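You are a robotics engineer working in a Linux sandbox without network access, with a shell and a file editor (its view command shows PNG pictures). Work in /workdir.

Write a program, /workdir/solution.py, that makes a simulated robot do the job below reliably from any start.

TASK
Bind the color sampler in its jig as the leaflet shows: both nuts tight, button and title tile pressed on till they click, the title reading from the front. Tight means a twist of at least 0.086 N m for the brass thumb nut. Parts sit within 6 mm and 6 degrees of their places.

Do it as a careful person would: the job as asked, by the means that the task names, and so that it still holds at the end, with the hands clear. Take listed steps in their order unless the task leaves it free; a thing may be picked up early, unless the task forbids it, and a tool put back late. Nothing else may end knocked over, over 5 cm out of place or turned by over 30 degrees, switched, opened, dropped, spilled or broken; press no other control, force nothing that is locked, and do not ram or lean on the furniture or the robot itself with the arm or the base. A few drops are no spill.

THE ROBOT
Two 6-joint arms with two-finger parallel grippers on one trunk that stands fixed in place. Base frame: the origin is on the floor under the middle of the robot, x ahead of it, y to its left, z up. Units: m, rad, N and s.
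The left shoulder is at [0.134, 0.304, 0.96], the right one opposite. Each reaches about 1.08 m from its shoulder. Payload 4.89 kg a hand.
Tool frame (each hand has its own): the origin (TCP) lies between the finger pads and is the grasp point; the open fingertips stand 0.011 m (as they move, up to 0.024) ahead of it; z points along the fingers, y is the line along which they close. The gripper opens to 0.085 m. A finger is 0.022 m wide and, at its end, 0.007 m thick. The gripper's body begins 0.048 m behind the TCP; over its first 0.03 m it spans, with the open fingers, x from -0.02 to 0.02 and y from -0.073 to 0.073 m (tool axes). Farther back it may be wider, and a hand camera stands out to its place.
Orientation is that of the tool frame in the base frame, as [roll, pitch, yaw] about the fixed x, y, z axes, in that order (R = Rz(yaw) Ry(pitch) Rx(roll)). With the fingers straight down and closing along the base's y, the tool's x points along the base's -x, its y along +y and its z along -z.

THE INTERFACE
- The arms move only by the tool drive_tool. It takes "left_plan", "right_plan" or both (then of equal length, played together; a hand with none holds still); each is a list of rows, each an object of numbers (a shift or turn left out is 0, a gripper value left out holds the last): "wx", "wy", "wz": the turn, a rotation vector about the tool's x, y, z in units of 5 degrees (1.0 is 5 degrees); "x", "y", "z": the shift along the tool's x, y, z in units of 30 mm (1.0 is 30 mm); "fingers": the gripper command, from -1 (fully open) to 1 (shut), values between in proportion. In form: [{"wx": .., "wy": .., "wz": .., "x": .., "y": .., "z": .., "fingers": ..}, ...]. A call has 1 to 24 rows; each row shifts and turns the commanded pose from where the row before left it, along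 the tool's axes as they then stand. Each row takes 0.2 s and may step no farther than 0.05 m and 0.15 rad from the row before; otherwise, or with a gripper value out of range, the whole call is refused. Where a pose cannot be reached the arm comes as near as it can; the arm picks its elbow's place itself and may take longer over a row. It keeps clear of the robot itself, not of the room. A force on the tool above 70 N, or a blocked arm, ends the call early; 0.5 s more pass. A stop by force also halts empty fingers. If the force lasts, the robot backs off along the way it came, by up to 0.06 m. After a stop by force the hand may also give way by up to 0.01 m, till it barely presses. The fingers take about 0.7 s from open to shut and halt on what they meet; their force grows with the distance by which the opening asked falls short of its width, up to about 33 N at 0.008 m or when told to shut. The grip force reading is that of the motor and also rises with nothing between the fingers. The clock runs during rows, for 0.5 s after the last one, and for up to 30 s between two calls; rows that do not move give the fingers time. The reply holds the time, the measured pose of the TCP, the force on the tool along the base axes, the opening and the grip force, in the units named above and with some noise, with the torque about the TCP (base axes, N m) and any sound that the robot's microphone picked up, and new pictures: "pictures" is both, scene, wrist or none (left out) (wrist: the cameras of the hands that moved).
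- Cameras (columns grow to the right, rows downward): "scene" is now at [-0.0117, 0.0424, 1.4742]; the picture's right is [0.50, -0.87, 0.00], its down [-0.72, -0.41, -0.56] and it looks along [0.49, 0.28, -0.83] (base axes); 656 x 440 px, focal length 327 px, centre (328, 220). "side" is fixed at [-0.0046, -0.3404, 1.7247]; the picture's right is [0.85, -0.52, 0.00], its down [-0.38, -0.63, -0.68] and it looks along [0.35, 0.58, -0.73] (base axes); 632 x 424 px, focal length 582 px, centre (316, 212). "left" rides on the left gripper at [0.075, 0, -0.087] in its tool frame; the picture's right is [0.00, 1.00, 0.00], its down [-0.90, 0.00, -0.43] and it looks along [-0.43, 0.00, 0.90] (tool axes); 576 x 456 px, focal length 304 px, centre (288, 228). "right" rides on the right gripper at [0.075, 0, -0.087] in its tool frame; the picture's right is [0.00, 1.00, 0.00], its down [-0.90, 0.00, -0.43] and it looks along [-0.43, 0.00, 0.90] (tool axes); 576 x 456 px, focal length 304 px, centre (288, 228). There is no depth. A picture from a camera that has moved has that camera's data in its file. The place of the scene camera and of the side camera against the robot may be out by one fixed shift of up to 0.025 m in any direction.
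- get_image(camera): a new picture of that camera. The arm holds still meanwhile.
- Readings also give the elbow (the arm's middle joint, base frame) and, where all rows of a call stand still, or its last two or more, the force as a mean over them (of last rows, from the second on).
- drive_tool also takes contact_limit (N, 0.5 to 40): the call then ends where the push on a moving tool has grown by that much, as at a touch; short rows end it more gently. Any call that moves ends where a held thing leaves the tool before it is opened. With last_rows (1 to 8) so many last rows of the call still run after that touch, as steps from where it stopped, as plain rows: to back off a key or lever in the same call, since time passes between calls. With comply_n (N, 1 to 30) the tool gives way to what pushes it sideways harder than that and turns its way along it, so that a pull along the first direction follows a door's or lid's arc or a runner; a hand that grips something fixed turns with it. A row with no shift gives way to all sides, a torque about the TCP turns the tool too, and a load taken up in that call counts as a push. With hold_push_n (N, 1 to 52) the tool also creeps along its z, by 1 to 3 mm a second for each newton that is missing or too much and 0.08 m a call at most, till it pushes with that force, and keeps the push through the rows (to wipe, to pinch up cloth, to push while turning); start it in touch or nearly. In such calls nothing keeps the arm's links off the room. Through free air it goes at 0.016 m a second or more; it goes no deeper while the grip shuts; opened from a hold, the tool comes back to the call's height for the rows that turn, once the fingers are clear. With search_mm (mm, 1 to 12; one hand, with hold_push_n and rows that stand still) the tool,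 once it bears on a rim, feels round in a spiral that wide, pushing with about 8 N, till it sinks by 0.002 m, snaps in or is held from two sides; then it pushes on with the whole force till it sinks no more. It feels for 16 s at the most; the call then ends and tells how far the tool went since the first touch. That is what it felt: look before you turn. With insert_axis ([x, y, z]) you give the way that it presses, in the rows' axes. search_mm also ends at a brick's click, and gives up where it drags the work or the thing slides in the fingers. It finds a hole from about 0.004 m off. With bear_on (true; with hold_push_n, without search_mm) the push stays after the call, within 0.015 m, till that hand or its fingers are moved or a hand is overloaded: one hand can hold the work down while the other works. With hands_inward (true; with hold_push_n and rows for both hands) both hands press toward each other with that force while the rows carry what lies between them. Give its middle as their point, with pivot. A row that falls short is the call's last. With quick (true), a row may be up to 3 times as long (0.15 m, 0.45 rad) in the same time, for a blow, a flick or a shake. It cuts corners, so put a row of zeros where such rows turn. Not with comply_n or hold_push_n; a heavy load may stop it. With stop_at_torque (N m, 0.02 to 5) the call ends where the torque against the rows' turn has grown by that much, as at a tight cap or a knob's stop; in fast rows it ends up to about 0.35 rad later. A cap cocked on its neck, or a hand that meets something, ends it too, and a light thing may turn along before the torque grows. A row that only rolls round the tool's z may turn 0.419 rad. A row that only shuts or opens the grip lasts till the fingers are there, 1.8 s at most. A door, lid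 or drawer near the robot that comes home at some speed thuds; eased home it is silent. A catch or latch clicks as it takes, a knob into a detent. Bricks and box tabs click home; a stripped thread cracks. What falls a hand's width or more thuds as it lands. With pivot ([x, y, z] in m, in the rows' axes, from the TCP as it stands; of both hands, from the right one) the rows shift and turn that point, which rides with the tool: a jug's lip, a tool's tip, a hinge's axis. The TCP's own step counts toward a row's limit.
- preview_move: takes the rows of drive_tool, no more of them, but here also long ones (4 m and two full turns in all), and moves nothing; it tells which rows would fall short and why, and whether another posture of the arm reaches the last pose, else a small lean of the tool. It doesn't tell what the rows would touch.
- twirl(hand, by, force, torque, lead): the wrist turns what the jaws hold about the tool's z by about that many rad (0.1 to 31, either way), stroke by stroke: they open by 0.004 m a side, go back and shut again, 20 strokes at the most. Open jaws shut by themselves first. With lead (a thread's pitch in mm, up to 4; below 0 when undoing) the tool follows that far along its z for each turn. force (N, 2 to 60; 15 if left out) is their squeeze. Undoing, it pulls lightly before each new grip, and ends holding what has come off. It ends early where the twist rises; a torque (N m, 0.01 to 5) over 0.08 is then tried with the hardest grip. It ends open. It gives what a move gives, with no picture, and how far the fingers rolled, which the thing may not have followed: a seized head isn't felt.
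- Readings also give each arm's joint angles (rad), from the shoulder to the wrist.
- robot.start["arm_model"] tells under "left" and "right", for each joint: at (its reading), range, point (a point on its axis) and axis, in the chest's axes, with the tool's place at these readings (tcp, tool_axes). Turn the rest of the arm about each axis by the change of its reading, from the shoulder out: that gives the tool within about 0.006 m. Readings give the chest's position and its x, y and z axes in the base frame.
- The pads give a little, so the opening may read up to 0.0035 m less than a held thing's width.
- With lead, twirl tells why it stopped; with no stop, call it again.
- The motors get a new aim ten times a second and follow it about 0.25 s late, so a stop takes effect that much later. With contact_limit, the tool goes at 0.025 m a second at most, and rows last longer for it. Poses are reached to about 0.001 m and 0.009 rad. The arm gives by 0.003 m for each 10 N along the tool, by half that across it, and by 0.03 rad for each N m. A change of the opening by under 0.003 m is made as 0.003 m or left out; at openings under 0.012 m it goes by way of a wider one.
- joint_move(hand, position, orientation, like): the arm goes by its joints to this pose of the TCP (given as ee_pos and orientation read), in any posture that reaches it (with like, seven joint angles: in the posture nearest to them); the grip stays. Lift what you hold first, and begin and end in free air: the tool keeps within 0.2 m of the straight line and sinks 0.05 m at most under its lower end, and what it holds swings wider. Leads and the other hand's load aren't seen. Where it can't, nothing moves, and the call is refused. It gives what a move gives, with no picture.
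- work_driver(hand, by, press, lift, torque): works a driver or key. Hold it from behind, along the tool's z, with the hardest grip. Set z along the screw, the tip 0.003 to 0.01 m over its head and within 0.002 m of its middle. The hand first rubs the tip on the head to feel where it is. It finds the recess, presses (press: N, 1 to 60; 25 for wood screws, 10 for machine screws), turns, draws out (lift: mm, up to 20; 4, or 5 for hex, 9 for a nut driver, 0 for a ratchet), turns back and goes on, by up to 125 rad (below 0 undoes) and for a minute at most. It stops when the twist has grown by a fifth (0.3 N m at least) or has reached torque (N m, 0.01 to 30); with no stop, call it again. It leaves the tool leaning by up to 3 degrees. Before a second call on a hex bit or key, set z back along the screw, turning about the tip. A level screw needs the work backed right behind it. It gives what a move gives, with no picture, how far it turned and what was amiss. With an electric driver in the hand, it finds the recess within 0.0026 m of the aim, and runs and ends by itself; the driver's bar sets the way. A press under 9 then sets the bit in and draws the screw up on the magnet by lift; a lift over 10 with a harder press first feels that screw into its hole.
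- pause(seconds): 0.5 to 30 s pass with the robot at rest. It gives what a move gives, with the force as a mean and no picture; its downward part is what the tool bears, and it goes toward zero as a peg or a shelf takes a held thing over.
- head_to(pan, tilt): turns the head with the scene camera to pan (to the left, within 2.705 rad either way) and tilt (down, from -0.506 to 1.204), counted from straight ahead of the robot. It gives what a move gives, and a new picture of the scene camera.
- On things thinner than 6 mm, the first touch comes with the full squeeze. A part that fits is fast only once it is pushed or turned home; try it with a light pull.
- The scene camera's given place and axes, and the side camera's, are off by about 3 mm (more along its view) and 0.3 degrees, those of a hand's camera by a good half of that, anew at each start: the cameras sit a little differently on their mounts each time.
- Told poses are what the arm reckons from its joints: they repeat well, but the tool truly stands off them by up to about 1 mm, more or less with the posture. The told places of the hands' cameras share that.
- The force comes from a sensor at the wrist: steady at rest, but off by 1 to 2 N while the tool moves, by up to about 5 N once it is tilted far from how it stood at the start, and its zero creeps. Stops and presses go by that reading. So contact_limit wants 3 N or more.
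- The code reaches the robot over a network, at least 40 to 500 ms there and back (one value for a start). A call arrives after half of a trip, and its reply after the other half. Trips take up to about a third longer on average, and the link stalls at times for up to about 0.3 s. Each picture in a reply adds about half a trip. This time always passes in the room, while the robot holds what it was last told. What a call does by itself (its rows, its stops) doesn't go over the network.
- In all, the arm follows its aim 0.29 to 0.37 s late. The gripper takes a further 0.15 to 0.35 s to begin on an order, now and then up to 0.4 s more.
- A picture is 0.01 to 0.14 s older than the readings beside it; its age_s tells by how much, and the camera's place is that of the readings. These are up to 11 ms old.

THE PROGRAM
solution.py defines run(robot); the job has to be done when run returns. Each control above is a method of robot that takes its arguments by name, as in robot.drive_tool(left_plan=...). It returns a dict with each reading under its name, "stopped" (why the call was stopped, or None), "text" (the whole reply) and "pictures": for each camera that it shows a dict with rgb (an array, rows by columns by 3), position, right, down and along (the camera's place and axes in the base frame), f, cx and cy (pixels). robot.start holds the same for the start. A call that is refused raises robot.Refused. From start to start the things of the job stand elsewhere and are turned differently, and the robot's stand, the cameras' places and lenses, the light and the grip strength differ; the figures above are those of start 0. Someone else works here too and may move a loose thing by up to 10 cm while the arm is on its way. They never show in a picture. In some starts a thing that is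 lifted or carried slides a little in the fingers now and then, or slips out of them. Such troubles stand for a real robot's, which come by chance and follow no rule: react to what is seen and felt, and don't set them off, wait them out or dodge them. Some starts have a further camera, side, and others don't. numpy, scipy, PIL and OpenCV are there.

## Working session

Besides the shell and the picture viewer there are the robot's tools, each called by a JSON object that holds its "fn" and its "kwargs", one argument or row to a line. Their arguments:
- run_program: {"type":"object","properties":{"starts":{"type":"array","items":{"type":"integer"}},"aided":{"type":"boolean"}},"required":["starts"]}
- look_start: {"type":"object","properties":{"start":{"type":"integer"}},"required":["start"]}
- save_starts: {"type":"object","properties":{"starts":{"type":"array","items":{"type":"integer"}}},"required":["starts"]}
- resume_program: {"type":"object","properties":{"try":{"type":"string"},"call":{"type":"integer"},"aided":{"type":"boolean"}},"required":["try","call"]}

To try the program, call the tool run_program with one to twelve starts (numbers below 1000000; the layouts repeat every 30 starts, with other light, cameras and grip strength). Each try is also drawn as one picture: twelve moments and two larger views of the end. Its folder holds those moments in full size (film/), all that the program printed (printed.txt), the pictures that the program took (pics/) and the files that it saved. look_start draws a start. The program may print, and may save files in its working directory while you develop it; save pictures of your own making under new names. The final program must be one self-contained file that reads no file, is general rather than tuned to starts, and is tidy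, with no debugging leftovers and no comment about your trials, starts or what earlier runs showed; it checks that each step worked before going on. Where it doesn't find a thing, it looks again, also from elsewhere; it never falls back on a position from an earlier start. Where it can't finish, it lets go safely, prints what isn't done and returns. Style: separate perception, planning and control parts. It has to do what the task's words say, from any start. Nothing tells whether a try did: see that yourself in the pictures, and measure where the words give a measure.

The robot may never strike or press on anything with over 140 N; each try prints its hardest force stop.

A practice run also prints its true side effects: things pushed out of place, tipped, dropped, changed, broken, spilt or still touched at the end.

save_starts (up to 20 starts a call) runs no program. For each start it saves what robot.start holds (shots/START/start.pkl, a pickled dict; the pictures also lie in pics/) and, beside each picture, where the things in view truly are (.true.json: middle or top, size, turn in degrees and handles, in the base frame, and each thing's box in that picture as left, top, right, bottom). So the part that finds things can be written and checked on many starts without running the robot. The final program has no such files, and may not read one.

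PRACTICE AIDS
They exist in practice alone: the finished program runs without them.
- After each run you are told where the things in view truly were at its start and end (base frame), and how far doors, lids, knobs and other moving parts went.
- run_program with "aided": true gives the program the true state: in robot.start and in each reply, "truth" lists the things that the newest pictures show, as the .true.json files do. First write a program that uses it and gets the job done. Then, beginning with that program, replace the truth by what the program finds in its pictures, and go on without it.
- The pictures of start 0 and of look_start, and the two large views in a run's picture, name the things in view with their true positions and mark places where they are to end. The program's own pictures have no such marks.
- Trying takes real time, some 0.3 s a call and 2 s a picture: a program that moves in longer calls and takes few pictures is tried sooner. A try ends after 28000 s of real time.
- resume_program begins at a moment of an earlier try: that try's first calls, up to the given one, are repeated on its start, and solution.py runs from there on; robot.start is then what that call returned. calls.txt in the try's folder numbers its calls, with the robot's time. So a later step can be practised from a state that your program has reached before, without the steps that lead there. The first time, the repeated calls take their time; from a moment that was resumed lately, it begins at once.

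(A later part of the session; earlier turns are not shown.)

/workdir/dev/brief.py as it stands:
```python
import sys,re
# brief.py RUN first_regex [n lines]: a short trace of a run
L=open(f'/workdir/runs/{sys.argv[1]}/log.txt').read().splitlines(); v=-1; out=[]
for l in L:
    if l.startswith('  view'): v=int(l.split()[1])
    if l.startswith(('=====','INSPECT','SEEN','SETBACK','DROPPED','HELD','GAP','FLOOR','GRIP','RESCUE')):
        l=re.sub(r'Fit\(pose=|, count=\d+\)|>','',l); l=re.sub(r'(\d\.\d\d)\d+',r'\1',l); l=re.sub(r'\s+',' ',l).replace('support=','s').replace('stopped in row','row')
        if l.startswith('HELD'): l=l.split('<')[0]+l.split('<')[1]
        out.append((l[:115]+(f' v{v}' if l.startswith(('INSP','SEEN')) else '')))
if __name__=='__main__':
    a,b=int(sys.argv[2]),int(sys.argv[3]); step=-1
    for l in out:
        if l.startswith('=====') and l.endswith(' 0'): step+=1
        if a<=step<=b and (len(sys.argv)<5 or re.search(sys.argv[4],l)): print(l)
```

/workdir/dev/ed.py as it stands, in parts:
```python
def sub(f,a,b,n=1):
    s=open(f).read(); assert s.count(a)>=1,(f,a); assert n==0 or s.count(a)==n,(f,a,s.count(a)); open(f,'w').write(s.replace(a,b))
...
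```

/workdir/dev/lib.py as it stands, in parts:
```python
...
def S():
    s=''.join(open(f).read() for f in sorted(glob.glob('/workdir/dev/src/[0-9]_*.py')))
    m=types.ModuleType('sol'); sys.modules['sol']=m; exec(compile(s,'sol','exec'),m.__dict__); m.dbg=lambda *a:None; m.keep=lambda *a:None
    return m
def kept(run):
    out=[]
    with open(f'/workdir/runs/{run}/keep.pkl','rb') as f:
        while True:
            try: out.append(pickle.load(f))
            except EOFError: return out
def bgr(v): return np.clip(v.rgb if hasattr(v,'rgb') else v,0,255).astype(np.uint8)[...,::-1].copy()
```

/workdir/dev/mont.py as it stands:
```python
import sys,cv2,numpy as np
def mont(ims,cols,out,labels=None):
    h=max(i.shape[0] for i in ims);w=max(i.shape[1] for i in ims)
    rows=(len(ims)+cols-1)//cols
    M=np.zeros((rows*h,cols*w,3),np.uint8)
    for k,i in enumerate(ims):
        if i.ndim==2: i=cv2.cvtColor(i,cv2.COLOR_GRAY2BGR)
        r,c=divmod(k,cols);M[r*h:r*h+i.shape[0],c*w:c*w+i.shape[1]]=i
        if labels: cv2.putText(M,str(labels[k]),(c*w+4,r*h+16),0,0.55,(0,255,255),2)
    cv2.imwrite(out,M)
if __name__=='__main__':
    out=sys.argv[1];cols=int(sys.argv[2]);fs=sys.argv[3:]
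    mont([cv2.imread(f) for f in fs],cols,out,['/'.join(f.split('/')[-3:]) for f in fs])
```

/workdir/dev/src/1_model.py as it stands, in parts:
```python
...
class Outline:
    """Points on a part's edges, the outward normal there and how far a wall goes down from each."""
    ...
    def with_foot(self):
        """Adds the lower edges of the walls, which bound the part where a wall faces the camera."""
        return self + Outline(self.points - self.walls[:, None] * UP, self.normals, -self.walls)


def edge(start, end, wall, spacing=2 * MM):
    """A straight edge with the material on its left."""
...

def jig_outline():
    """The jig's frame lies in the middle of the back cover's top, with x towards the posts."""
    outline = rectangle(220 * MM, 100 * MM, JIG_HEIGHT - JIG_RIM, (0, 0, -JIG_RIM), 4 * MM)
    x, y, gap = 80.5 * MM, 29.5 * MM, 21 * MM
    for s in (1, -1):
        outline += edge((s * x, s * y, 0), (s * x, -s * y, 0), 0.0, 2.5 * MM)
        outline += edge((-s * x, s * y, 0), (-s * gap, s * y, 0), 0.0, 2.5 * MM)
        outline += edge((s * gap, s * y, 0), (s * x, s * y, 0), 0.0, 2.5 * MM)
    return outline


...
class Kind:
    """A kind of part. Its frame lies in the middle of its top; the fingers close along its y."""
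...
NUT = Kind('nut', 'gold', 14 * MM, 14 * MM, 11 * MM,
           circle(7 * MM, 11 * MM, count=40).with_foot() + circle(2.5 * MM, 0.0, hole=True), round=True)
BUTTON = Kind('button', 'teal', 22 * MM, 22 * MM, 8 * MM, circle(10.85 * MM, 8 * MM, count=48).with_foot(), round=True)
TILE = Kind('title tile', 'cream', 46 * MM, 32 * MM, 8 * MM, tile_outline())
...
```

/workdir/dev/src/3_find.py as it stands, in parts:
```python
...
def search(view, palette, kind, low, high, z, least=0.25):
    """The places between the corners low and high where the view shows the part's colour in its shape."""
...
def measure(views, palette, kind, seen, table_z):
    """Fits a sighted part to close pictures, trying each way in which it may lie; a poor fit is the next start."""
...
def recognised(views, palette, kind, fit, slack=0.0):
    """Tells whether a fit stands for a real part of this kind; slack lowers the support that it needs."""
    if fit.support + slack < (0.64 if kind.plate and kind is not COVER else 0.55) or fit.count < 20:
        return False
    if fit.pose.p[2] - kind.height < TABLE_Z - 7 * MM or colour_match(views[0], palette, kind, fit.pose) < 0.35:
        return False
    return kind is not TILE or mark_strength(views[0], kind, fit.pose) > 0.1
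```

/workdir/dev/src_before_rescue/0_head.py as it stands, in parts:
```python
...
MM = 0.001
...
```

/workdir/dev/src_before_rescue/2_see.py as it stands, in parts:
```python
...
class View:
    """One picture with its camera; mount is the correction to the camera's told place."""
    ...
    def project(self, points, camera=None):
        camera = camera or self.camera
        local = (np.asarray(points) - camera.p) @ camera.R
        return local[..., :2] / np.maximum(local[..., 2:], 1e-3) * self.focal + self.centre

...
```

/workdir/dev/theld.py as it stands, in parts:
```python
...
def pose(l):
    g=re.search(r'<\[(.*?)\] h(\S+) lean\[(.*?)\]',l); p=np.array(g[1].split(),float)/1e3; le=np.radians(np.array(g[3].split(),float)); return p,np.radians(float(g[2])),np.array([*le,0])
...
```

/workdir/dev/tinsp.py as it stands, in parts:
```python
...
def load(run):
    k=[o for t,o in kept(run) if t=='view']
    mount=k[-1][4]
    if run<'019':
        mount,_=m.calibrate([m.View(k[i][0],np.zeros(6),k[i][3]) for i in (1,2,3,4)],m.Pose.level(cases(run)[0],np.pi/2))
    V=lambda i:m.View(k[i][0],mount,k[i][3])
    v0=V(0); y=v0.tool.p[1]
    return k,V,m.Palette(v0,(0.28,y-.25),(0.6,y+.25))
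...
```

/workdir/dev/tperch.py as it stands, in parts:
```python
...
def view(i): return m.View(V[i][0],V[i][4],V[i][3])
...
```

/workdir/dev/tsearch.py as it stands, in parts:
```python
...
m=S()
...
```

```bash
cd /workdir && sed -n 872,887p runs/028_start120/log.txt | cut -c1-230; echo; sed -n 848,865p runs/028_start121/log.txt | cut -c1-230; echo; sed -n 720,734p runs/028_start126/log.txt | cut -c1-230; echo; sed -n 1155,1171p runs/028_start110/log.txt | cut -c1-230
```

```text
  drive n5 <[446.24 470.4  837.43] h89.98 lean[ 0. -0.]> 
    t911.3 <[446.24 470.4  837.33] h90.58 lean[ 0.18 -0.38]> F [0.0, 0.4, 0.5] [-0.08, -0.01, 0.03] w 0.0659 0.0 
  drive n5 <[404.08 521.31 836.85] h90.24 lean[ 0. -0.]> 
    t913.2 <[403.74 520.7  837.03] h90.58 lean[ 0.18 -0.49]> F [0.5, -0.1, 0.1] [0.0, 0.06, 0.01] w 0.0659 0.0 
  drive n21 <[404.08 521.31 768.4 ] h90.24 lean[ 0. -0.]> {'contact_limit': 8}
    t918.3 <[404.44 521.2  768.63] h90.58 lean[ 0.18 -0.49]> F [0.3, 0.4, 0.2] [-0.08, 0.04, 0.02] w 0.0659 0.2 
  view 119
HOVER Fit(pose=<[404.82 453.08 741.88] h90.27 lean[0. 0.]>, support=0.8283582089552238, count=134) [ 0.4592 -0.2282 -0.    ]
   miss [ 0.0995 -0.1224 -0.    ]
  drive n7 <[404.44 521.2  758.15] h90.24 lean[ 0. -0.]> {'contact_limit': 4}
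    t921.1 <[404.44 521.1  758.03] h90.58 lean[ 0.18 -0.38]> F [0.3, 0.2, 0.4] [-0.05, 0.03, 0.03] w 0.0659 0.1 
  drive n5 <[404.44 521.1  758.03] h90.24 lean[ 0. -0.]> 
    t923.0 <[404.34 521.2  758.63] h90.58 lean[ 0.18 -0.32]> F [0.8, 0.7, 2.7] [-0.05, 0.07, 0.03] w 0.0619 0.5 
  drive n5 <[404.34 521.2  758.63] h90.24 lean[ 0. -0.]> 
    t925.4 <[404.84 521.2  759.63] h90.58 lean[ 0.17 -0.02]> F [-0.4, 0.1, -0.2] [-0.06, -0.03, 0.02] w 0.058 28.9 stopped in row 5 (left hand): the force on the tool passed its limit at 70 N (the readings are from after the stop)
HELD <[-68.17  -0.72  17.54] h0.32 lean[ 0.02 -0.17]> <[-68.17   0.    17.54] h-0.00 lean[ 0.02 -0.17]>

GRIP [(4.4, [0, -2], 57), (4.2, [-8, -2], 57), (4.4, [0, -2], 57)]
  preview <[439.75 389.91 761.61] h128.02 lean[ -3.71 -10.31]> every row is in reach
  drive n5 <[439.   395.43 836.4 ] h128.39 lean[ 0. -0.]> 
    t790.9 <[439.1  395.33 836.5 ] h128.69 lean[-0.15 -0.  ]> F [0.0, 0.5, -0.4] [-0.09, -0.02, 0.02] w 0.0664 0.1 
  drive n6 <[442.75 389.91 836.61] h128.02 lean[ -3.71 -10.31]> 
    t792.8 <[442.8  389.83 836.6 ] h128.19 lean[ -3.54 -10.27]> F [-0.4, 0.5, 0.2] [-0.11, -0.05, 0.02] w 0.066 0.1 
  drive n16 <[442.75 389.91 785.89] h128.02 lean[ -3.71 -10.31]> {'contact_limit': 8}
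    t796.7 <[443.1  390.23 786.6 ] h128.19 lean[ -3.54 -10.27]> F [0.2, 0.2, 0.1] [-0.06, 0.05, 0.03] w 0.066 0.1 
  view 126
HOVER Fit(pose=<[439.49 395.34 751.53] h128.41 lean[  0.13 -15.12]>, support=0.9466666666666667, count=75) [-0.2456 -0.0486  0.    ]
   miss [-0.5912 -0.3653 -0.    ]
  drive n15 <[443.1  390.23 764.61] h128.02 lean[ -3.71 -10.31]> {'contact_limit': 4}
    t800.6 <[443.1  390.23 765.  ] h128.19 lean[ -3.54 -10.27]> F [0.1, 0.4, 0.5] [-0.07, 0.02, 0.03] w 0.066 0.0 
  drive n5 <[443.1  390.23 765.  ] h128.02 lean[ -3.71 -10.31]> 
    t802.7 <[443.4  390.53 765.5 ] h128.21 lean[ -3.52 -10.47]> F [1.5, 1.8, 2.2] [-0.03, -0.09, 0.06] w 0.0628 1.3 
  drive n5 <[443.4  390.53 765.5 ] h128.02 lean[ -3.71 -10.31]> 
    t804.9 <[444.4  400.33 776.  ] h128.29 lean[ -2.51 -11.29]> F [-9.2, -0.2, -0.8] [0.28, 0.0, -0.05] w 0.0056 17.8 stopped in row 3 (left hand): the force on the tool passed its limit at 70 N (the readings are from after the st
  drive n5 <[444.4  400.33 776.  ] h128.29 lean[ -2.51 -11.29]> 

  drive n20 <[409.95 468.33 769.85] h88.45 lean[ 0. -0.]> {'contact_limit': 8}
    t666.2 <[411.58 468.5  769.96] h88.29 lean[-0.26 -0.89]> F [-0.2, -0.7, -0.1] [0.14, -0.03, 0.0] w 0.0663 0.1 
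  view 106
HOVER Fit(pose=<[408.96 434.47 742.75] h88.50 lean[0. 0.]>, support=0.8928571428571429, count=168) [-0.0625  0.129  -0.    ]
   miss [-1.6939 -0.0432 -0.    ]
  drive n7 <[409.88 468.46 769.96] h88.45 lean[ 0. -0.]> 
    t668.6 <[409.88 468.   769.86] h88.29 lean[-0.26 -0.89]> F [-0.4, -0.4, 0.3] [0.11, -0.02, -0.01] w 0.0663 0.0 
   miss [ 0.0061  0.4568 -0.    ]
  drive n8 <[409.88 468.   758.68] h88.45 lean[ 0. -0.]> {'contact_limit': 4}
    t671.0 <[410.08 468.2  759.26] h88.29 lean[-0.26 -0.89]> F [-0.5, 0.4, 0.8] [-0.01, -0.07, 0.0] w 0.0663 0.0 
  drive n5 <[410.08 468.2  759.26] h88.45 lean[ 0. -0.]> 
    t673.1 <[410.08 468.2  759.36] h88.29 lean[-0.25 -0.77]> F [-0.7, 0.1, 1.2] [0.05, -0.09, 0.0] w 0.0624 0.2 
  drive n5 <[410.08 468.2  759.36] h88.45 lean[ 0. -0.]> 
    t674.7 <[410.48 467.8  760.56] h88.52 lean[-0.19 -0.77]> F [-0.4, 0.2, -0.1] [0.04, -0.08, -0.02] w 0.058 31.4 stopped in row 3 (left hand): the force on the tool passed its limit at 70 N (the readings are from after the stop)
HELD <[-33.31  -0.9   17.9 ] h0.02 lean[0.78 0.17]> <[-33.31   0.    17.9 ] h-0.00 lean[0.78 0.17]>

    t1050.7 <[450.63 626.49 836.62] h91.93 lean[-3.75 -1.02]> F [-0.7, -0.2, -1.2] [-0.01, -0.07, 0.03] w 0.0663 0.0 
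  drive n19 <[450.09 626.4  773.53] h91.88 lean[-3.74 -1.05]> {'contact_limit': 8}
    t1055.2 <[449.83 626.79 773.52] h91.93 lean[-3.75 -1.02]> F [-0.1, 0.0, -0.1] [-0.01, 0.02, 0.04] w 0.0663 0.0 
  view 158
HOVER Fit(pose=<[450.49 625.83 745.73] h92.40 lean[-3.74 -1.05]>, support=0.7333333333333333, count=75) [ 0.147   0.3282 -0.    ]
   miss [ 0.4054 -0.0629 -0.    ]
  drive n10 <[449.83 626.79 759.56] h91.88 lean[-3.74 -1.05]> {'contact_limit': 4}
    t1058.3 <[449.83 626.99 762.12] h91.93 lean[-3.7 -0.9]> F [-0.5, 0.4, 0.5] [-0.05, 0.0, 0.02] w 0.0663 0.4 stopped in row 10 (left hand): touch
  drive n4 <[449.83 626.99 763.28] h91.88 lean[-3.74 -1.05]> 
    t1059.9 <[449.83 626.79 763.22] h91.93 lean[-3.69 -1.02]> F [-0.8, 0.5, -1.0] [-0.1, -0.09, 0.04] w 0.0663 0.0 
  drive n5 <[449.83 626.79 763.22] h91.88 lean[-3.74 -1.05]> 
    t1061.9 <[449.83 626.79 763.32] h91.93 lean[-3.69 -1.02]> F [-0.7, 0.4, -0.6] [-0.08, -0.09, 0.03] w 0.0626 0.0 
  drive n5 <[449.83 626.79 759.56] h91.88 lean[-3.74 -1.05]> {'contact_limit': 4}
    t1063.2 <[449.93 626.79 763.22] h91.93 lean[-3.7 -0.9]> F [-0.8, 0.5, -0.1] [-0.07, -0.07, 0.02] w 0.0626 0.1 stopped in row 4 (left hand): touch
  drive n5 <[449.93 626.79 763.22] h91.88 lean[-3.74 -1.05]> 
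    t1064.8 <[449.23 627.89 771.02] h92.10 lean[-3.46 -0.91]> F [-2.4, 1.4, 4.1] [0.04, 0.02, 0.04] w 0.0119 0.9 stopped in row 1 (left hand): the force on the tool passed its limit at 70 N (the readings are from after the stop); 
  drive n5 <[449.23 627.89 771.02] h91.88 lean[-3.74 -1.05]> 
```

```bash
cd /workdir && cat dev/showv.py dev/lib.py; python3 dev/showv.py dev/o.png 2 028_start126:145,146 && echo ok
```

```text
import sys; sys.path.insert(0,'/workdir/dev')
from lib import *
# usage: showv.py out cols run:view ...
ims=[];labs=[];cache={}
for a in sys.argv[3:]:
    r,vs=a.split(':')
    if r not in cache: cache[r]=[o for t,o in kept(r) if t=='view']
    for v in vs.split(','):
        ims.append(bgr(cache[r][int(v)][0]['rgb'])); labs.append(f'{r}:{v}')
mont(ims,int(sys.argv[2]),sys.argv[1],labs)
import sys,glob,pickle,types,numpy as np,cv2
sys.path.insert(0,'/workdir/dev')
from mont import mont
def S():
    s=''.join(open(f).read() for f in sorted(glob.glob('/workdir/dev/src/[0-9]_*.py')))
    m=types.ModuleType('sol'); sys.modules['sol']=m; exec(compile(s,'sol','exec'),m.__dict__); m.dbg=lambda *a:None; m.keep=lambda *a:None
    return m
def kept(run):
    out=[]
    with open(f'/workdir/runs/{run}/keep.pkl','rb') as f:
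        while True:
            try: out.append(pickle.load(f))
            except EOFError: return out
def bgr(v): return np.clip(v.rgb if hasattr(v,'rgb') else v,0,255).astype(np.uint8)[...,::-1].copy()
ok
```

View /workdir/dev/o.png

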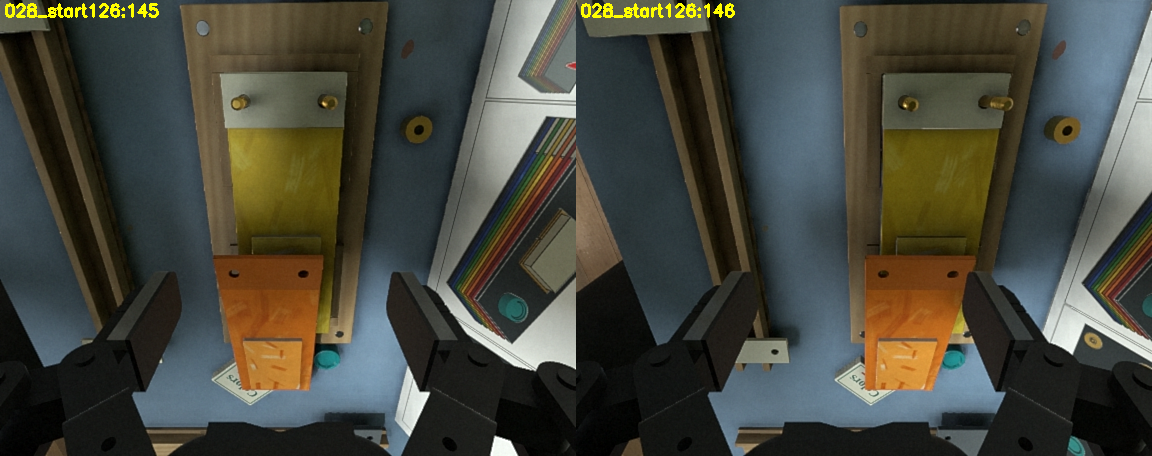

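```bash
cd /workdir && grep -l 'stops so far' runs/*/log.txt; python3 dev/brief.py 028_start120 12 13 | cut -c1-200 | grep -A12 'DROPPED' | tail -32 | head -24; for r in 028_start121 028_start110 026_start137; do echo == $r; python3 dev/brief.py $r 12 13 'INSPECT|DROPPED' | cut -c1-200 | head -9; done
```

```text
runs/018_start83/log.txt
runs/025_start119/log.txt
runs/028_start110/log.txt
runs/028_start120/log.txt
runs/028_start121/log.txt
runs/028_start126/log.txt
DROPPED nut <[468.39 472.28 836.85] h89.99 lean[ 0.06 -0.01]
SETBACK screw on the first nut the nut slipped out of the fingers t 1998.4
===== screw on the first nut 1
SEEN nut <[470.82 433.97 794.92] h89.99 lean[0. 0.], s0.25 False off [ 0.49 1.09 -1.34] v259
INSPECT nut 0.44 <[463.78 484.37 750.85] h90.00 lean[0. 0.], s0.83 True v261
INSPECT nut 0.92 <[463.96 484.31 750.85] h90.00 lean[0. 0.], s0.90 True v263
HELD [-6. 0.13 17.83] h0.18 lean[ 0.21 -0.06] 
GAP -1.43
SEEN nut <[470.54 432.36 796.83] h89.99 lean[0. 0.], s0.75 True off [ 0.21 -0.51 0.57] v268
===== screw on the second nut 0
INSPECT nut 0.9 <[550.18 414.14 750.85] h90.00 lean[0. 0.], s0.89 True v273
HELD [ 3.16 -0.29 16.82] h89.79 lean[-0.09 0.11] 
DROPPED nut <[513.51 427.23 836.85] h104.99 lean[-0.1 0.08]
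SETBACK screw on the second nut the nut slipped out of the fingers t 2301.0
===== screw on the second nut 1
SEEN nut <[508.52 433.39 797.65] h89.99 lean[0. 0.], s0.20 False off [0.20 0.52 1.39] v276
INSPECT nut 0.27 <[524.38 393.87 757.06] h90.00 lean[0. 0.], s0.38 False v278
INSPECT nut 0.23 <[524.56 406.51 750.85] h90.00 lean[0. 0.], s0.38 False v280
INSPECT nut 0.22 <[522.23 411.04 779.79] h90.00 lean[0. 0.], s0.54 False v282
INSPECT nut 0.27 <[500.34 434.89 720.61] h90.00 lean[0. 0.], s0.38 False v284
INSPECT nut 0.29 <[509.76 413.28 689.08] h90.00 lean[0. 0.], s0.52 False v286
INSPECT nut 0.84 <[592.89 390. 745.55] h90.00 lean[0. 0.], s0.38 False v292
INSPECT nut 0.85 <[592.72 393.45 788.51] h90.00 lean[0. 0.], s0.42 False v297
INSPECT nut 0.83 <[593.86 391.81 750.85] h90.00 lean[0. 0.], s0.38 False v303
== 028_start121
INSPECT nut 0.92 <[420.72 415.57 750.61] h90.00 lean[0. 0.], s0.85 True v212
DROPPED nut <[470. 382.61 836.61] h89.97 lean[0.11 0.09]
INSPECT nut 0.25 <[504.42 432.62 750.61] h90.00 lean[0. 0.], s0.85 True v217
INSPECT nut 0.92 <[504.37 432.59 750.61] h90.00 lean[0. 0.], s0.81 True v219
INSPECT nut 0.73 <[382.88 406.23 750.61] h90.00 lean[0. 0.], s0.37 False v229
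INSPECT nut 0.74 <[384.24 405.68 759.11] h90.00 lean[0. 0.], s0.39 False v235
INSPECT nut 0.71 <[384.47 405.53 758.4 ] h90.00 lean[0. 0.], s0.41 False v240
INSPECT nut 0.73 <[384.3 405.63 759.18] h90.00 lean[0. 0.], s0.41 False v248
INSPECT nut 0.72 <[380.33 408.07 763.49] h90.00 lean[0. 0.], s0.43 False v253
== 028_start110
INSPECT nut 0.95 <[462.45 498.02 750.24] h90.00 lean[0. 0.], s0.93 True v282
DROPPED nut <[465.03 475.61 836.24] h90.00 lean[-0. -0.11]
INSPECT nut 0.25 <[482.43 443.91 754.99] h90.00 lean[0. 0.], s0.44 False v287
INSPECT nut 0.93 <[462.44 498.28 750.24] h90.00 lean[0. 0.], s0.91 True v289
INSPECT nut 0.27 <[494.52 303.02 779.39] h90.00 lean[0. 0.], s0.36 False v299
INSPECT nut 0.22 <[483.25 289.05 590.48] h90.00 lean[0. 0.], s0.44 False v301
INSPECT nut 0.96 <[306.28 451.02 750.24] h90.00 lean[0. 0.], s0.91 True v307
DROPPED nut <[400.59 444.61 836.24] h-108.46 lean[-6.52 4.18]
INSPECT nut 0.8 <[383.96 386.38 750.24] h90.00 lean[0. 0.], s0.41 False v317
== 026_start137
INSPECT nut 0.97 <[410.42 446.15 750.86] h90.00 lean[0. 0.], s0.92 True v243
DROPPED nut <[470.52 334.4 836.86] h89.90 lean[-0.17 -0.32]
INSPECT nut 0.19 <[489.7 352.81 764.02] h90.00 lean[0. 0.], s0.55 True v248
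INSPECT nut 0.33 <[522.43 314.23 712.48] h90.00 lean[0. 0.], s0.52 False v250
INSPECT nut 0.22 <[514.93 324.1 738.26] h90.00 lean[0. 0.], s0.46 False v252
INSPECT nut 0.85 <[467.12 398.39 772.12] h90.00 lean[0. 0.], s0.47 False v254
INSPECT nut 0.8 <[472.01 396.12 750.86] h90.00 lean[0. 0.], s0.44 False v256
INSPECT nut 0.84 <[469.45 394.68 757.21] h90.00 lean[0. 0.], s0.53 False v261
INSPECT nut 0.93 <[564.95 373.22 750.86] h90.00 lean[0. 0.], s0.93 True v263
```

```bash
cd /workdir && cat > dev/cropn.py <<'EOF'
import sys; sys.path.insert(0,'/workdir/dev')
from lib import *
s=S()
cases=[('028_start120',(291,292),(.594,.391,.748)),('028_start121',(228,229),(.383,.407,.748)),('028_start110',(316,317),(.384,.388,.748)),('026_start137',(255,256),(.472,.395,.748))]
ims=[];labs=[]
for r,vs,p in cases:
    V=[o for t,o in kept(r) if t=='view']
    for v in vs:
        o=V[v]; view=s.View(o[0],o[4]); u,w=view.project(np.array(p)).astype(int)
        im=cv2.copyMakeBorder(bgr(view),60,60,60,60,cv2.BORDER_CONSTANT)[w+60-40:w+60+40,u+60-40:u+60+40]
        ims.append(cv2.resize(im,(320,320),interpolation=cv2.INTER_CUBIC)); labs.append(f'{r[-3:]}:{v}')
        if o[5]: print(r,v,[ (t['name'],t.get('middle',t.get('top')),t.get('turn_deg',t.get('turn')),t.get('size')) for t in o[5] if 'nut' in t['name']][:2])
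mont(ims,4,'/workdir/dev/o.png',labs)
EOF
python3 dev/cropn.py
```

```text
028_start120 291 [('brass thumb nut', None, None, [0.014, 0.014, 0.011]), ('brass thumb nut', None, None, [0.014, 0.014, 0.011])]
028_start120 292 [('brass thumb nut', None, None, [0.014, 0.014, 0.011]), ('brass thumb nut', None, None, [0.014, 0.014, 0.011])]
028_start121 228 [('brass thumb nut', None, None, [0.014, 0.014, 0.011]), ('brass thumb nut', None, None, [0.014, 0.014, 0.011])]
028_start121 229 [('brass thumb nut', None, None, [0.014, 0.014, 0.011]), ('brass thumb nut', None, None, [0.014, 0.014, 0.011])]
028_start110 316 [('brass thumb nut', None, None, [0.014, 0.014, 0.011]), ('brass thumb nut', None, None, [0.014, 0.014, 0.011])]
028_start110 317 [('brass thumb nut', None, None, [0.014, 0.014, 0.011]), ('brass thumb nut', None, None, [0.014, 0.014, 0.011])]
026_start137 255 [('brass thumb nut', None, None, [0.014, 0.014, 0.011]), ('brass thumb nut', None, None, [0.014, 0.014, 0.011])]
026_start137 256 [('brass thumb nut', None, None, [0.014, 0.014, 0.011]), ('brass thumb nut', None, None, [0.014, 0.014, 0.011])]
```

View /workdir/dev/o.png

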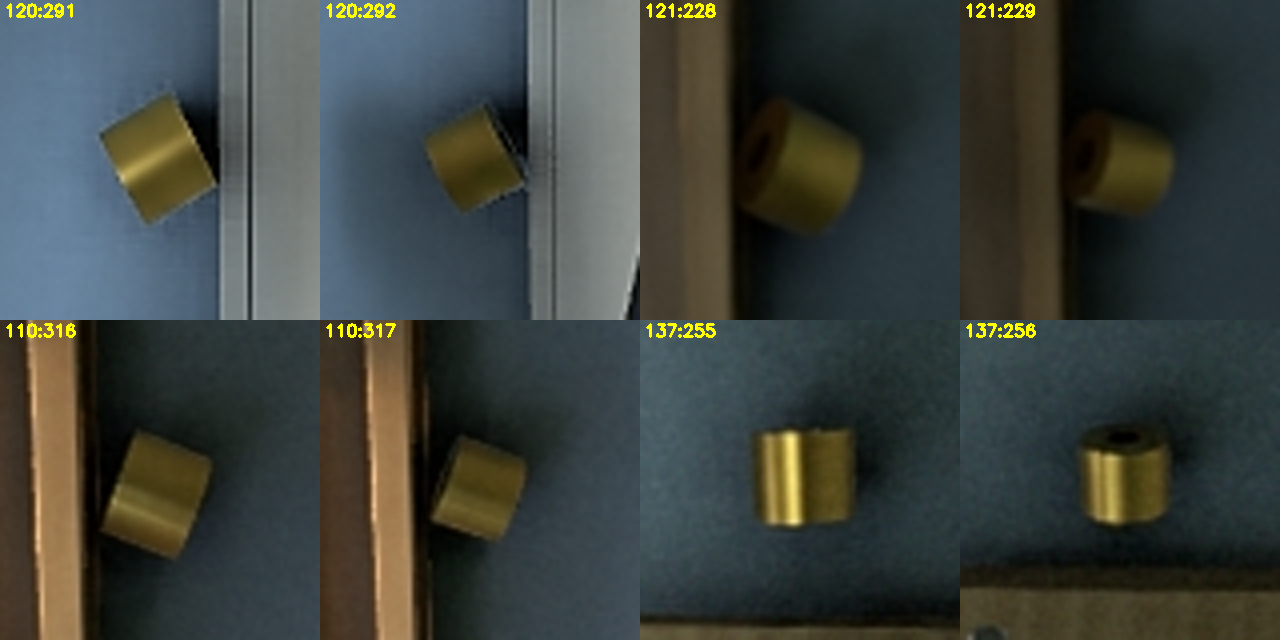

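```bash
cd /workdir/dev && cat ed.py && cat tinsp.py && python3 - <<'EOF'
import sys; sys.path.insert(0,'/workdir/dev')
from lib import *
V=[o for t,o in kept('028_start121') if t=='view']
print([t for t in V[228][5] if 'nut' in t['name']])
EOF
grep -h 'INSPECT nut' ../runs/02[023]_*/log.txt | sed -E 's/.*support=([0-9.]{3,4}).*\) (True|False)/\1 \2/' | sort | uniq -c | head -40
```

```text
def sub(f,a,b,n=1):
    s=open(f).read(); assert s.count(a)>=1,(f,a); assert n==0 or s.count(a)==n,(f,a,s.count(a)); open(f,'w').write(s.replace(a,b))
M,E,F,P,H,J=['/workdir/dev/src/'+n for n in ('1_model.py','2_see.py','3_find.py','4_plan.py','5_hand.py','6_job.py')]
import sys,re,time; sys.path.insert(0,'/workdir/dev')
from tsearch import *
K={k.name:k for k in kinds}
def cases(run):
    L=open(f'/workdir/runs/{run}/log.txt').read().splitlines(); v=-1; out=[]; jig=None
    for l in L:
        if l.startswith('  view'): v=int(l.split()[1])
        if l.startswith('JIG'): jig=np.array(re.findall(r'<\[([^\]]*)\]',l)[1].split(),float)*1e-3
        if l.startswith('INSPECT'):
            n=re.match(r'INSPECT (.*?) [\d.]+ Fit',l).group(1); p=np.array(re.search(r'<\[([^\]]*)\]',l).group(1).split(),float)*1e-3
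            out.append((n,p,v,float(re.search(r'support=([\d.]+)',l).group(1))))
    return jig,out
def load(run):
    k=[o for t,o in kept(run) if t=='view']
    mount=k[-1][4]
    if run<'019':
        mount,_=m.calibrate([m.View(k[i][0],np.zeros(6),k[i][3]) for i in (1,2,3,4)],m.Pose.level(cases(run)[0],np.pi/2))
    V=lambda i:m.View(k[i][0],mount,k[i][3])
    v0=V(0); y=v0.tool.p[1]
    return k,V,m.Palette(v0,(0.28,y-.25),(0.6,y+.25))
if __name__=='__main__':
  names=sys.argv[1].split(',')
  for run in sys.argv[2:]:
    k,V,pal=load(run); jig,cs=cases(run); cnt={}
    for n,p,v,sup in cs:
        if names!=['all'] and not any(a in n for a in names): continue
        cnt[n]=cnt.get(n,0)+1
        if cnt[n]>5: continue
        kind=K[n]; views=[V(v-1),V(v)]; t0=time.time()
        z=jig[2]-0.012+kind.height+(0.0135 if kind.plate else 0)
        s=m.search(views[0],pal,kind,p-.035,p+.035,z,0.15)
        if not s: print(run,n,'none'); continue
        f=m.measure(views,pal,kind,s[0].pose,jig[2]-0.012); ok=m.recognised(views,pal,kind,f)
        tr=[t for t in (k[v][5] or []) if t['name']==NAME[n]]
        t=min(tr,key=lambda t:np.linalg.norm(f.pose.p[:2]-t['centre'][:2])) if tr else None
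        print(run[-7:],v,n,"LOW" if f.support<.7 else "",f.pose,f'sup {f.support:.2f} (was {sup:.2f})',ok,((f.pose.p-t['centre'])[:2]*1e3).round(0) if t else None,t and t['tilt'],f'{time.time()-t0:.1f}s')
[{'name': 'brass thumb nut', 'centre': [0.471, 0.383, 0.792], 'size': [0.014, 0.014, 0.011], 'yaw': -101.0, 'tilt': 0, 'foot_top_z': [0.787, 0.798]}, {'name': 'brass thumb nut', 'centre': [0.383, 0.407, 0.748], 'size': [0.014, 0.014, 0.011], 'yaw': -64.0, 'tilt': 67, 'foot_top_z': [0.738, 0.759]}]
      1 0.35 False
      1 0.37 False
      1 0.38 False
      1 0.41 False
      3 0.42 False
      1 0.43 False
      1 0.47 False
      1 0.48 False
      1 0.78 True
      1 0.82 True
      3 0.83 True
      1 0.84 True
      7 0.85 True
      1 0.86 True
      6 0.87 True
      6 0.89 True
      8 0.90 True
      6 0.91 True
      6 0.92 True
      6 0.93 True
      3 0.94 True
      5 0.95 True
      3 0.96 True
      2 0.97 True
```

```bash
cd /workdir/dev && cp -r src src_before_nut && python3 - <<'EOF'
from ed import *
sub(M,'''def jig_outline():''','''def fallen_nut_outline():
    """A nut on its side, with its axis along x: the flanks, and the upper and lower rims of both faces."""
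    radius, half = 7 * MM, 5.5 * MM
    across = np.linspace(-0.85, 0.85, 12) * radius
    rise = np.sqrt(radius ** 2 - across ** 2)
    sides = [Outline(np.column_stack([np.full(12, s * half), across, rise - radius]), np.tile([s, 0, 0], (12, 1)),
                     2 * rise).with_foot()
             + edge((s * half, s * radius, -radius), (-s * half, s * radius, -radius), 0.0, 0.8 * MM) for s in (1, -1)]
    return sides[0] + sides[1]


def jig_outline():''')
sub(M,'''BUTTON = Kind(''','''FALLEN_NUT = Kind('fallen nut', 'gold', NUT.height, NUT.width, NUT.width, fallen_nut_outline())
BUTTON = Kind(''')
EOF
cat > tfall.py <<'EOF'
import sys,re,time; sys.path.insert(0,'/workdir/dev')
from tinsp import *
for run in sys.argv[1:]:
    k,V,pal=load(run); jig,cs=cases(run); n_=0
    for n,p,v,sup in cs:
        if 'nut' not in n: continue
        kind=m.FALLEN_NUT; views=[V(v-1),V(v)]; t0=time.time()
        z=jig[2]-0.012+kind.height
        s=m.search(views[0],pal,kind,p-.035,p+.035,z,0.15)
        if not s: continue
        tr=[t for t in (k[v][5] or []) if 'nut' in t['name']]
        t=min(tr,key=lambda t:np.linalg.norm(s[0].pose.p[:2]-t['centre'][:2])) if tr else None
        lying=t and t['tilt']>30 and t['tilt']<150 and np.linalg.norm(s[0].pose.p[:2]-t['centre'][:2])<.02
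        n_+=bool(lying)
        if lying and n_>3: continue
        f=m.measure(views,pal,kind,s[0].pose,jig[2]-0.012); ok=m.recognised(views,pal,kind,f)
        print(run[-3:],v,'LYING' if lying else '',f'sc {s[0].score:.2f} h{np.degrees(s[0].pose.heading):.0f}',f.pose,f'sup {f.support:.2f} (nut {sup:.2f})',ok,((f.pose.p-t['centre'])[:2]*1e3).round(0) if t else None,t and t['tilt'],f'{time.time()-t0:.1f}s')
EOF
python3 tfall.py 028_start120 028_start121 028_start110 026_start137 2>&1 | cut -c1-170
```

```text
120 256  sc 0.78 h24 <[467.34 483.14 753.85] h38.57 lean[0. 0.]> sup 0.43 (nut 0.93) False [-1. -1.] 0 3.9s
120 261  sc 0.81 h156 <[466.09 478.56 798.1 ] h-179.64 lean[0. 0.]> sup 0.60 (nut 0.84) True [ 2. -5.] 0 3.8s
120 263  sc 0.79 h156 <[464.34 489.61 806.57] h177.20 lean[0. 0.]> sup 0.64 (nut 0.91) True [0. 6.] 0 3.9s
120 273  sc 0.79 h114 <[549.7  414.73 753.85] h105.00 lean[0. 0.]> sup 0.51 (nut 0.90) False [-1.  1.] 0 3.6s
120 278  sc 0.29 h0 <[512.72 385.35 801.29] h-0.22 lean[0. 0.]> sup 0.60 (nut 0.39) False [ 42. -48.] 0 3.7s
120 280  sc 0.37 h90 <[511.22 433.29 753.85] h91.60 lean[0. 0.]> sup 0.42 (nut 0.39) False [40.  0.] 0 3.8s
120 282  sc 0.46 h90 <[504.66 430.34 766.49] h90.28 lean[0. 0.]> sup 0.53 (nut 0.55) False [34. -3.] 0 3.9s
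120 284  sc 0.39 h90 <[518.91 444.32 719.52] h89.64 lean[0. 0.]> sup 0.63 (nut 0.39) False [48. 11.] 0 3.6s
120 286  sc 0.45 h0 <[511.31 440.42 797.58] h0.97 lean[0. 0.]> sup 0.56 (nut 0.52) False [40.  7.] 0 3.5s
120 292 LYING sc 0.89 h24 <[593.08 391.37 753.85] h29.64 lean[0. 0.]> sup 0.82 (nut 0.38) True [-1.  0.] 90 1.4s
120 297 LYING sc 0.87 h24 <[593.2  391.25 753.85] h29.33 lean[0. 0.]> sup 0.72 (nut 0.43) True [-1.  0.] 90 1.4s
120 303 LYING sc 0.89 h24 <[592.99 391.22 753.85] h29.09 lean[0. 0.]> sup 0.77 (nut 0.38) True [-1.  0.] 90 1.4s
120 307  sc 0.28 h36 <[512.57 374.13 782.28] h0.12 lean[0. 0.]> sup 0.58 (nut 0.30) False [ 42. -59.] 0 3.8s
120 309  sc 0.30 h0 <[513.37 362.21 784.74] h-87.60 lean[0. 0.]> sup 0.57 (nut 0.32) False [ 42. -71.] 0 3.7s
120 311  sc 0.32 h6 <[520.62 392.32 759.71] h-2.18 lean[0. 0.]> sup 0.62 (nut 0.55) True [-73.   1.] 90 3.5s
120 313  sc 0.28 h0 <[499.03 382.51 793.58] h0.49 lean[0. 0.]> sup 0.52 (nut 0.31) False [ 28. -50.] 0 3.5s
120 315  sc 0.37 h0 <[502.05 383.83 796.48] h-0.04 lean[0. 0.]> sup 0.44 (nut 0.29) False [ 31. -49.] 0 3.9s
120 335  sc 0.31 h0 <[510.88 364.25 775.46] h-89.24 lean[0. 0.]> sup 0.61 (nut 0.42) False [ 40. -69.] 0 3.4s
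120 337  sc 0.31 h0 <[514.76 388.33 799.57] h-1.80 lean[0. 0.]> sup 0.45 (nut 0.46) False [ 44. -45.] 0 3.5s
120 339  sc 0.35 h0 <[468.95 322.41 774.17] h8.63 lean[0. 0.]> sup 0.67 (nut 0.60) False [  -2. -111.] 0 2.7s
120 341  sc 0.29 h0 <[513.57 385.88 799.93] h-89.38 lean[0. 0.]> sup 0.60 (nut 0.31) False [ 43. -47.] 0 3.6s
120 343  sc 0.38 h0 <[499.99 381.5  795.2 ] h0.51 lean[0. 0.]> sup 0.46 (nut 0.29) False [ 29. -51.] 0 3.7s
120 362  sc 0.35 h90 <[511.07 290.87 602.91] h89.33 lean[0. 0.]> sup 0.46 (nut 0.39) False [  40. -142.] 0 3.1s
120 364  sc 0.27 h0 <[488.21 296.17 760.4 ] h-25.98 lean[0. 0.]> sup 0.28 (nut 0.41) False [  17. -137.] 0 3.5s
120 368  sc 0.29 h0 <[513.95 371.74 795.96] h-0.19 lean[0. 0.]> sup 0.59 (nut 0.35) False [ 43. -61.] 0 3.4s
120 370  sc 0.30 h0 <[501.24 382.79 793.95] h0.94 lean[0. 0.]> sup 0.54 (nut 0.39) False [ 30. -50.] 0 3.3s
120 372  sc 0.35 h0 <[475.77 335.51 800.13] h0.28 lean[0. 0.]> sup 0.77 (nut 0.62) False [  5. -97.] 0 2.6s
120 374  sc 0.30 h84 <[522.84 387.83 753.85] h91.01 lean[0. 0.]> sup 0.58 (nut 0.31) True [-71.  -3.] 90 3.4s
120 376  sc 0.44 h90 <[498.39 385.12 802.54] h89.11 lean[0. 0.]> sup 0.50 (nut 0.29) False [ 27. -48.] 0 3.4s
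120 396  sc 0.40 h90 <[510.79 440.3  790.51] h90.00 lean[0. 0.]> sup 0.64 (nut 0.40) False [40.  7.] 0 3.5s
120 398  sc 0.28 h0 <[501.58 382.35 796.85] h0.62 lean[0. 0.]> sup 0.55 (nut 0.32) False [ 31. -51.] 0 3.6s
120 400  sc 0.30 h0 <[499.31 383.09 795.26] h0.09 lean[0. 0.]> sup 0.52 (nut 0.36) False [ 28. -50.] 0 3.7s
120 402  sc 0.38 h6 <[520.62 392.18 759.7 ] h-0.96 lean[0. 0.]> sup 0.69 (nut 0.57) True [ 50. -41.] 0 3.7s
120 404  sc 0.32 h0 <[501.24 383.3  795.61] h0.24 lean[0. 0.]> sup 0.51 (nut 0.31) False [ 30. -50.] 0 3.2s
120 406  sc 0.34 h90 <[500.59 384.8  801.38] h89.70 lean[0. 0.]> sup 0.51 (nut 0.29) False [ 30. -48.] 0 3.3s
120 427  sc 0.39 h90 <[511.5  439.51 753.85] h89.30 lean[0. 0.]> sup 0.58 (nut 0.36) False [40.  7.] 0 3.7s
120 429  sc 0.26 h0 <[499.55 383.53 796.09] h-1.04 lean[0. 0.]> sup 0.52 (nut 0.49) False [ 29. -49.] 0 3.6s
120 431  sc 0.44 h90 <[508.51 445.27 773.82] h89.80 lean[0. 0.]> sup 0.56 (nut 0.57) False [38. 12.] 0 3.7s
120 433  sc 0.31 h90 <[498.21 383.32 791.17] h89.49 lean[0. 0.]> sup 0.51 (nut 0.31) False [ 27. -50.] 0 3.5s
120 435  sc 0.41 h0 <[502.07 383.7  796.15] h1.37 lean[0. 0.]> sup 0.47 (nut 0.28) False [ 31. -49.] 0 3.8s
120 455  sc 0.39 h0 <[512.32 438.35 793.86] h0.44 lean[0. 0.]> sup 0.65 (nut 0.35) False [41.  5.] 0 3.5s
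120 457  sc 0.31 h0 <[514.94 390.28 810.17] h-4.40 lean[0. 0.]> sup 0.49 (nut 0.43) False [ 44. -43.] 0 3.4s
120 459  sc 0.48 h90 <[512.78 439.12 790.98] h88.37 lean[0. 0.]> sup 0.62 (nut 0.54) False [42.  6.] 0 3.6s
120 461  sc 0.30 h0 <[513.67 383.32 799.35] h-88.93 lean[0. 0.]> sup 0.64 (nut 0.29) False [ 43. -50.] 0 3.5s
120 463  sc 0.39 h0 <[511.36 383.73 796.46] h-0.07 lean[0. 0.]> sup 0.49 (nut 0.32) False [ 40. -49.] 0 3.6s
121 212  sc 0.76 h138 <[420.42 416.29 753.61] h100.83 lean[0. 0.]> sup 0.47 (nut 0.86) False [-2.  1.] 0 3.6s
121 217  sc 0.60 h132 <[505.   432.06 753.61] h-179.03 lean[0. 0.]> sup 0.66 (nut 0.85) True [-0. -1.] 0 3.5s
121 219  sc 0.83 h24 <[504.54 432.81 757.76] h33.20 lean[0. 0.]> sup 0.46 (nut 0.81) False [-0. -0.] 0 3.7s
121 229 LYING sc 0.83 h156 <[383.02 405.62 753.61] h144.81 lean[0. 0.]> sup 0.56 (nut 0.38) True [ 0. -1.] 67 3.6s
121 235 LYING sc 0.84 h156 <[382.94 405.65 753.61] h148.42 lean[0. 0.]> sup 0.49 (nut 0.40) False [-0. -1.] 67 3.6s
121 240 LYING sc 0.81 h156 <[380.03 408.9  786.89] h177.96 lean[0. 0.]> sup 0.57 (nut 0.41) True [-3.  2.] 67 3.7s
110 282  sc 0.82 h138 <[462.47 497.36 753.24] h106.50 lean[0. 0.]> sup 0.57 (nut 0.94) True [-1. -2.] 0 3.5s
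110 287  sc 0.54 h0 <[466.02 439.14 797.82] h-0.44 lean[0. 0.]> sup 0.59 (nut 0.45) False [  3. -61.] 0 3.5s
110 289  sc 0.83 h156 <[462.72 498.26 788.53] h176.13 lean[0. 0.]> sup 0.53 (nut 0.91) False [-0. -2.] 0 3.6s
110 299  sc 0.38 h90 <[494.01 301.51 790.57] h101.15 lean[0. 0.]> sup 0.35 (nut 0.37) False [  23. -131.] 0 3.4s
110 301  sc 0.28 h90 <[489.5  296.05 763.77] h94.13 lean[0. 0.]> sup 0.40 (nut 0.45) False [  19. -137.] 0 3.4s
110 307  sc 0.81 h156 <[305.28 451.43 753.24] h142.10 lean[0. 0.]> sup 0.32 (nut 0.91) False [-2. -1.] 0 3.6s
110 317 LYING sc 0.89 h156 <[382.93 386.49 753.24] h158.82 lean[0. 0.]> sup 0.63 (nut 0.42) True [-1. -2.] 90 3.5s
110 323 LYING sc 0.84 h156 <[382.86 386.49 753.24] h158.92 lean[0. 0.]> sup 0.64 (nut 0.43) True [-1. -2.] 90 3.6s
110 328 LYING sc 0.87 h156 <[382.81 386.59 753.24] h158.31 lean[0. 0.]> sup 0.61 (nut 0.53) True [-1. -1.] 90 3.7s
137 243  sc 0.81 h114 <[410.59 447.07 753.86] h86.81 lean[0. 0.]> sup 0.61 (nut 0.93) True [-0.  2.] 0 3.5s
137 248  sc 0.53 h90 <[511.36 326.3  789.13] h88.35 lean[0. 0.]> sup 0.66 (nut 0.56) False [-54. -46.] 0 3.6s
137 250  sc 0.48 h0 <[511.67 330.29 789.43] h-3.31 lean[0. 0.]> sup 0.67 (nut 0.53) False [-53. -42.] 0 3.4s
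137 252  sc 0.34 h90 <[511.01 332.5  799.69] h91.24 lean[0. 0.]> sup 0.64 (nut 0.47) False [-54. -39.] 0 3.4s
137 254 LYING sc 0.91 h90 <[474.11 396.78 753.86] h93.84 lean[0. 0.]> sup 0.74 (nut 0.48) True [2. 2.] 90 1.4s
137 256 LYING sc 0.91 h90 <[473.61 396.28 753.86] h95.49 lean[0. 0.]> sup 0.62 (nut 0.44) True [2. 1.] 90 3.4s
137 261 LYING sc 0.90 h90 <[473.66 396.21 753.86] h93.86 lean[0. 0.]> sup 0.69 (nut 0.53) True [2. 1.] 90 3.5s
137 263  sc 0.83 h114 <[564.79 373.77 753.86] h97.11 lean[0. 0.]> sup 0.54 (nut 0.93) False [-0.  2.] 0 3.5s
137 272  sc 0.38 h90 <[483.73 218.09 783.79] h91.64 lean[0. 0.]> sup 0.68 (nut 0.45) False [  13. -115.] 0 3.6s
137 280  sc 0.34 h0 <[480.18 221.26 793.25] h1.73 lean[0. 0.]> sup 0.72 (nut 0.44) False [   9. -112.] 0 2.5s
137 306  sc 0.35 h90 <[512.36 136.73 640.13] h77.83 lean[0. 0.]> sup 0.51 (nut 0.50) False [  41. -196.] 0 3.5s
137 321  sc 0.34 h90 <[481.39 218.31 788.34] h91.12 lean[0. 0.]> sup 0.67 (nut 0.46) False [  10. -115.] 0 3.5s
137 336  sc 0.43 h90 <[516.82 127.9  597.64] h113.52 lean[0. 0.]> sup 0.57 (nut 0.48) False [  46. -205.] 0 3.4s
137 349  sc 0.39 h0 <[517.98 129.35 615.25] h-18.55 lean[0. 0.]> sup 0.51 (nut 0.50) False [  47. -204.] 0 3.5s
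137 364  sc 0.36 h0 <[480.3  219.55 790.45] h0.61 lean[0. 0.]> sup 0.65 (nut 0.51) False [   9. -113.] 0 3.7s
137 379  sc 0.34 h0 <[477.01 216.38 691.81] h2.88 lean[0. 0.]> sup 0.61 (nut 0.46) False [   6. -117.] 0 3.7s
137 392  sc 0.41 h90 <[502.63 169.81 770.73] h106.81 lean[0. 0.]> sup 0.55 (nut 0.48) False [  32. -163.] 0 3.4s
137 407  sc 0.35 h0 <[480.49 219.96 796.15] h0.12 lean[0. 0.]> sup 0.67 (nut 0.44) False [   9. -113.] 0 3.6s
137 422  sc 0.36 h0 <[482.12 219.89 795.67] h1.52 lean[0. 0.]> sup 0.72 (nut 0.44) False [  11. -113.] 0 2.5s
137 435  sc 0.37 h0 <[482.02 219.64 790.16] h2.33 lean[0. 0.]> sup 0.64 (nut 0.47) False [  11. -113.] 0 3.6s
```

```bash
cd /workdir && for k in 'SEEN nut' 'INSPECT button' 'INSPECT title' 'SEEN button' 'SEEN title' 'INSPECT front' 'SEEN front'; do echo -n "$k: "; grep -h "$k" runs/02[0-8]_*/log.txt | grep True | sed -E 's/.*support=([0-9.]{3,4}).*/\1/' | sort -n | head -14 | tr '\n' ' '; echo; done; python3 - <<'EOF'
import pickle
s=pickle.load(open('/workdir/shots/0/start.pkl','rb')) if __import__('os').path.exists('/workdir/shots/0/start.pkl') else None
import glob
if s is None: s=pickle.load(open(glob.glob('/workdir/shots/*/start.pkl')[0],'rb'))
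for j in s['arm_model']['left']['joints'] if 'joints' in s['arm_model']['left'] else [s['arm_model']['left']]: print(j)
EOF
```

```text
SEEN nut: 0.66 0.67 0.67 0.69 0.69 0.69 0.70 0.70 0.71 0.71 0.72 0.72 0.72 0.72 
INSPECT button: 0.57 0.58 0.58 0.58 0.59 0.63 0.68 0.70 0.72 0.73 0.73 0.74 0.74 0.75 
INSPECT title: 0.60 0.65 0.69 0.78 0.82 0.87 0.89 0.90 0.90 0.92 0.93 0.94 0.95 0.95 
SEEN button: 0.49 0.51 0.60 0.65 0.66 0.66 0.67 0.67 0.68 0.68 0.69 0.69 0.70 0.72 
SEEN title: 0.69 0.73 0.74 0.77 0.80 0.83 0.84 0.85 0.87 0.87 0.88 0.88 0.89 0.89 
INSPECT front: 0.65 0.67 0.68 0.71 0.71 0.72 0.72 0.72 0.73 0.74 0.74 0.75 0.76 0.76 
SEEN front: 0.48 0.50 0.51 0.61 0.64 0.65 0.65 0.65 0.69 0.69 0.70 0.70 0.71 0.72 
{'at': [-0.56636, -0.01658, 0.0, 1.93697, 1.92056, 1.57097, -0.56549], 'range': [[-2.96706, 2.96706], [-1.65806, 1.95477], [0.0, 0.0], [0.03491, 2.86234], [-1.15192, 4.76475], [-2.96706, 2.96706], [-3.05433, 3.05433]], 'point': [[0.06, 0.42, 0.0], [0.1341, 0.3035, 0.0], [0.1341, 0.3035, 0.0], [0.0578, 0.4103, 0.4249], [0.3686, 0.6079, 0.2907], [0.4367, 0.5008, 0.2907], [0.5211, 0.5544, 0.1907]], 'axis': [[0.0, 0.0, -1.0], [-0.5366, 0.8439, 0.0], [0.0, 0.0, 0.0], [-0.5366, 0.8439, 0.0], [0.5366, -0.8439, 0.0], [0.8439, 0.5366, 0.0002], [0.0, -0.0003, 1.0]], 'slides': [False, False, False, False, False, False, False], 'tcp': [0.5211, 0.5545, 0.0486], 'tool_axes': [[-1.0, -0.0009, 0.0], [-0.0009, 1.0, 0.0003], [0.0, 0.0003, -1.0]]}
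```

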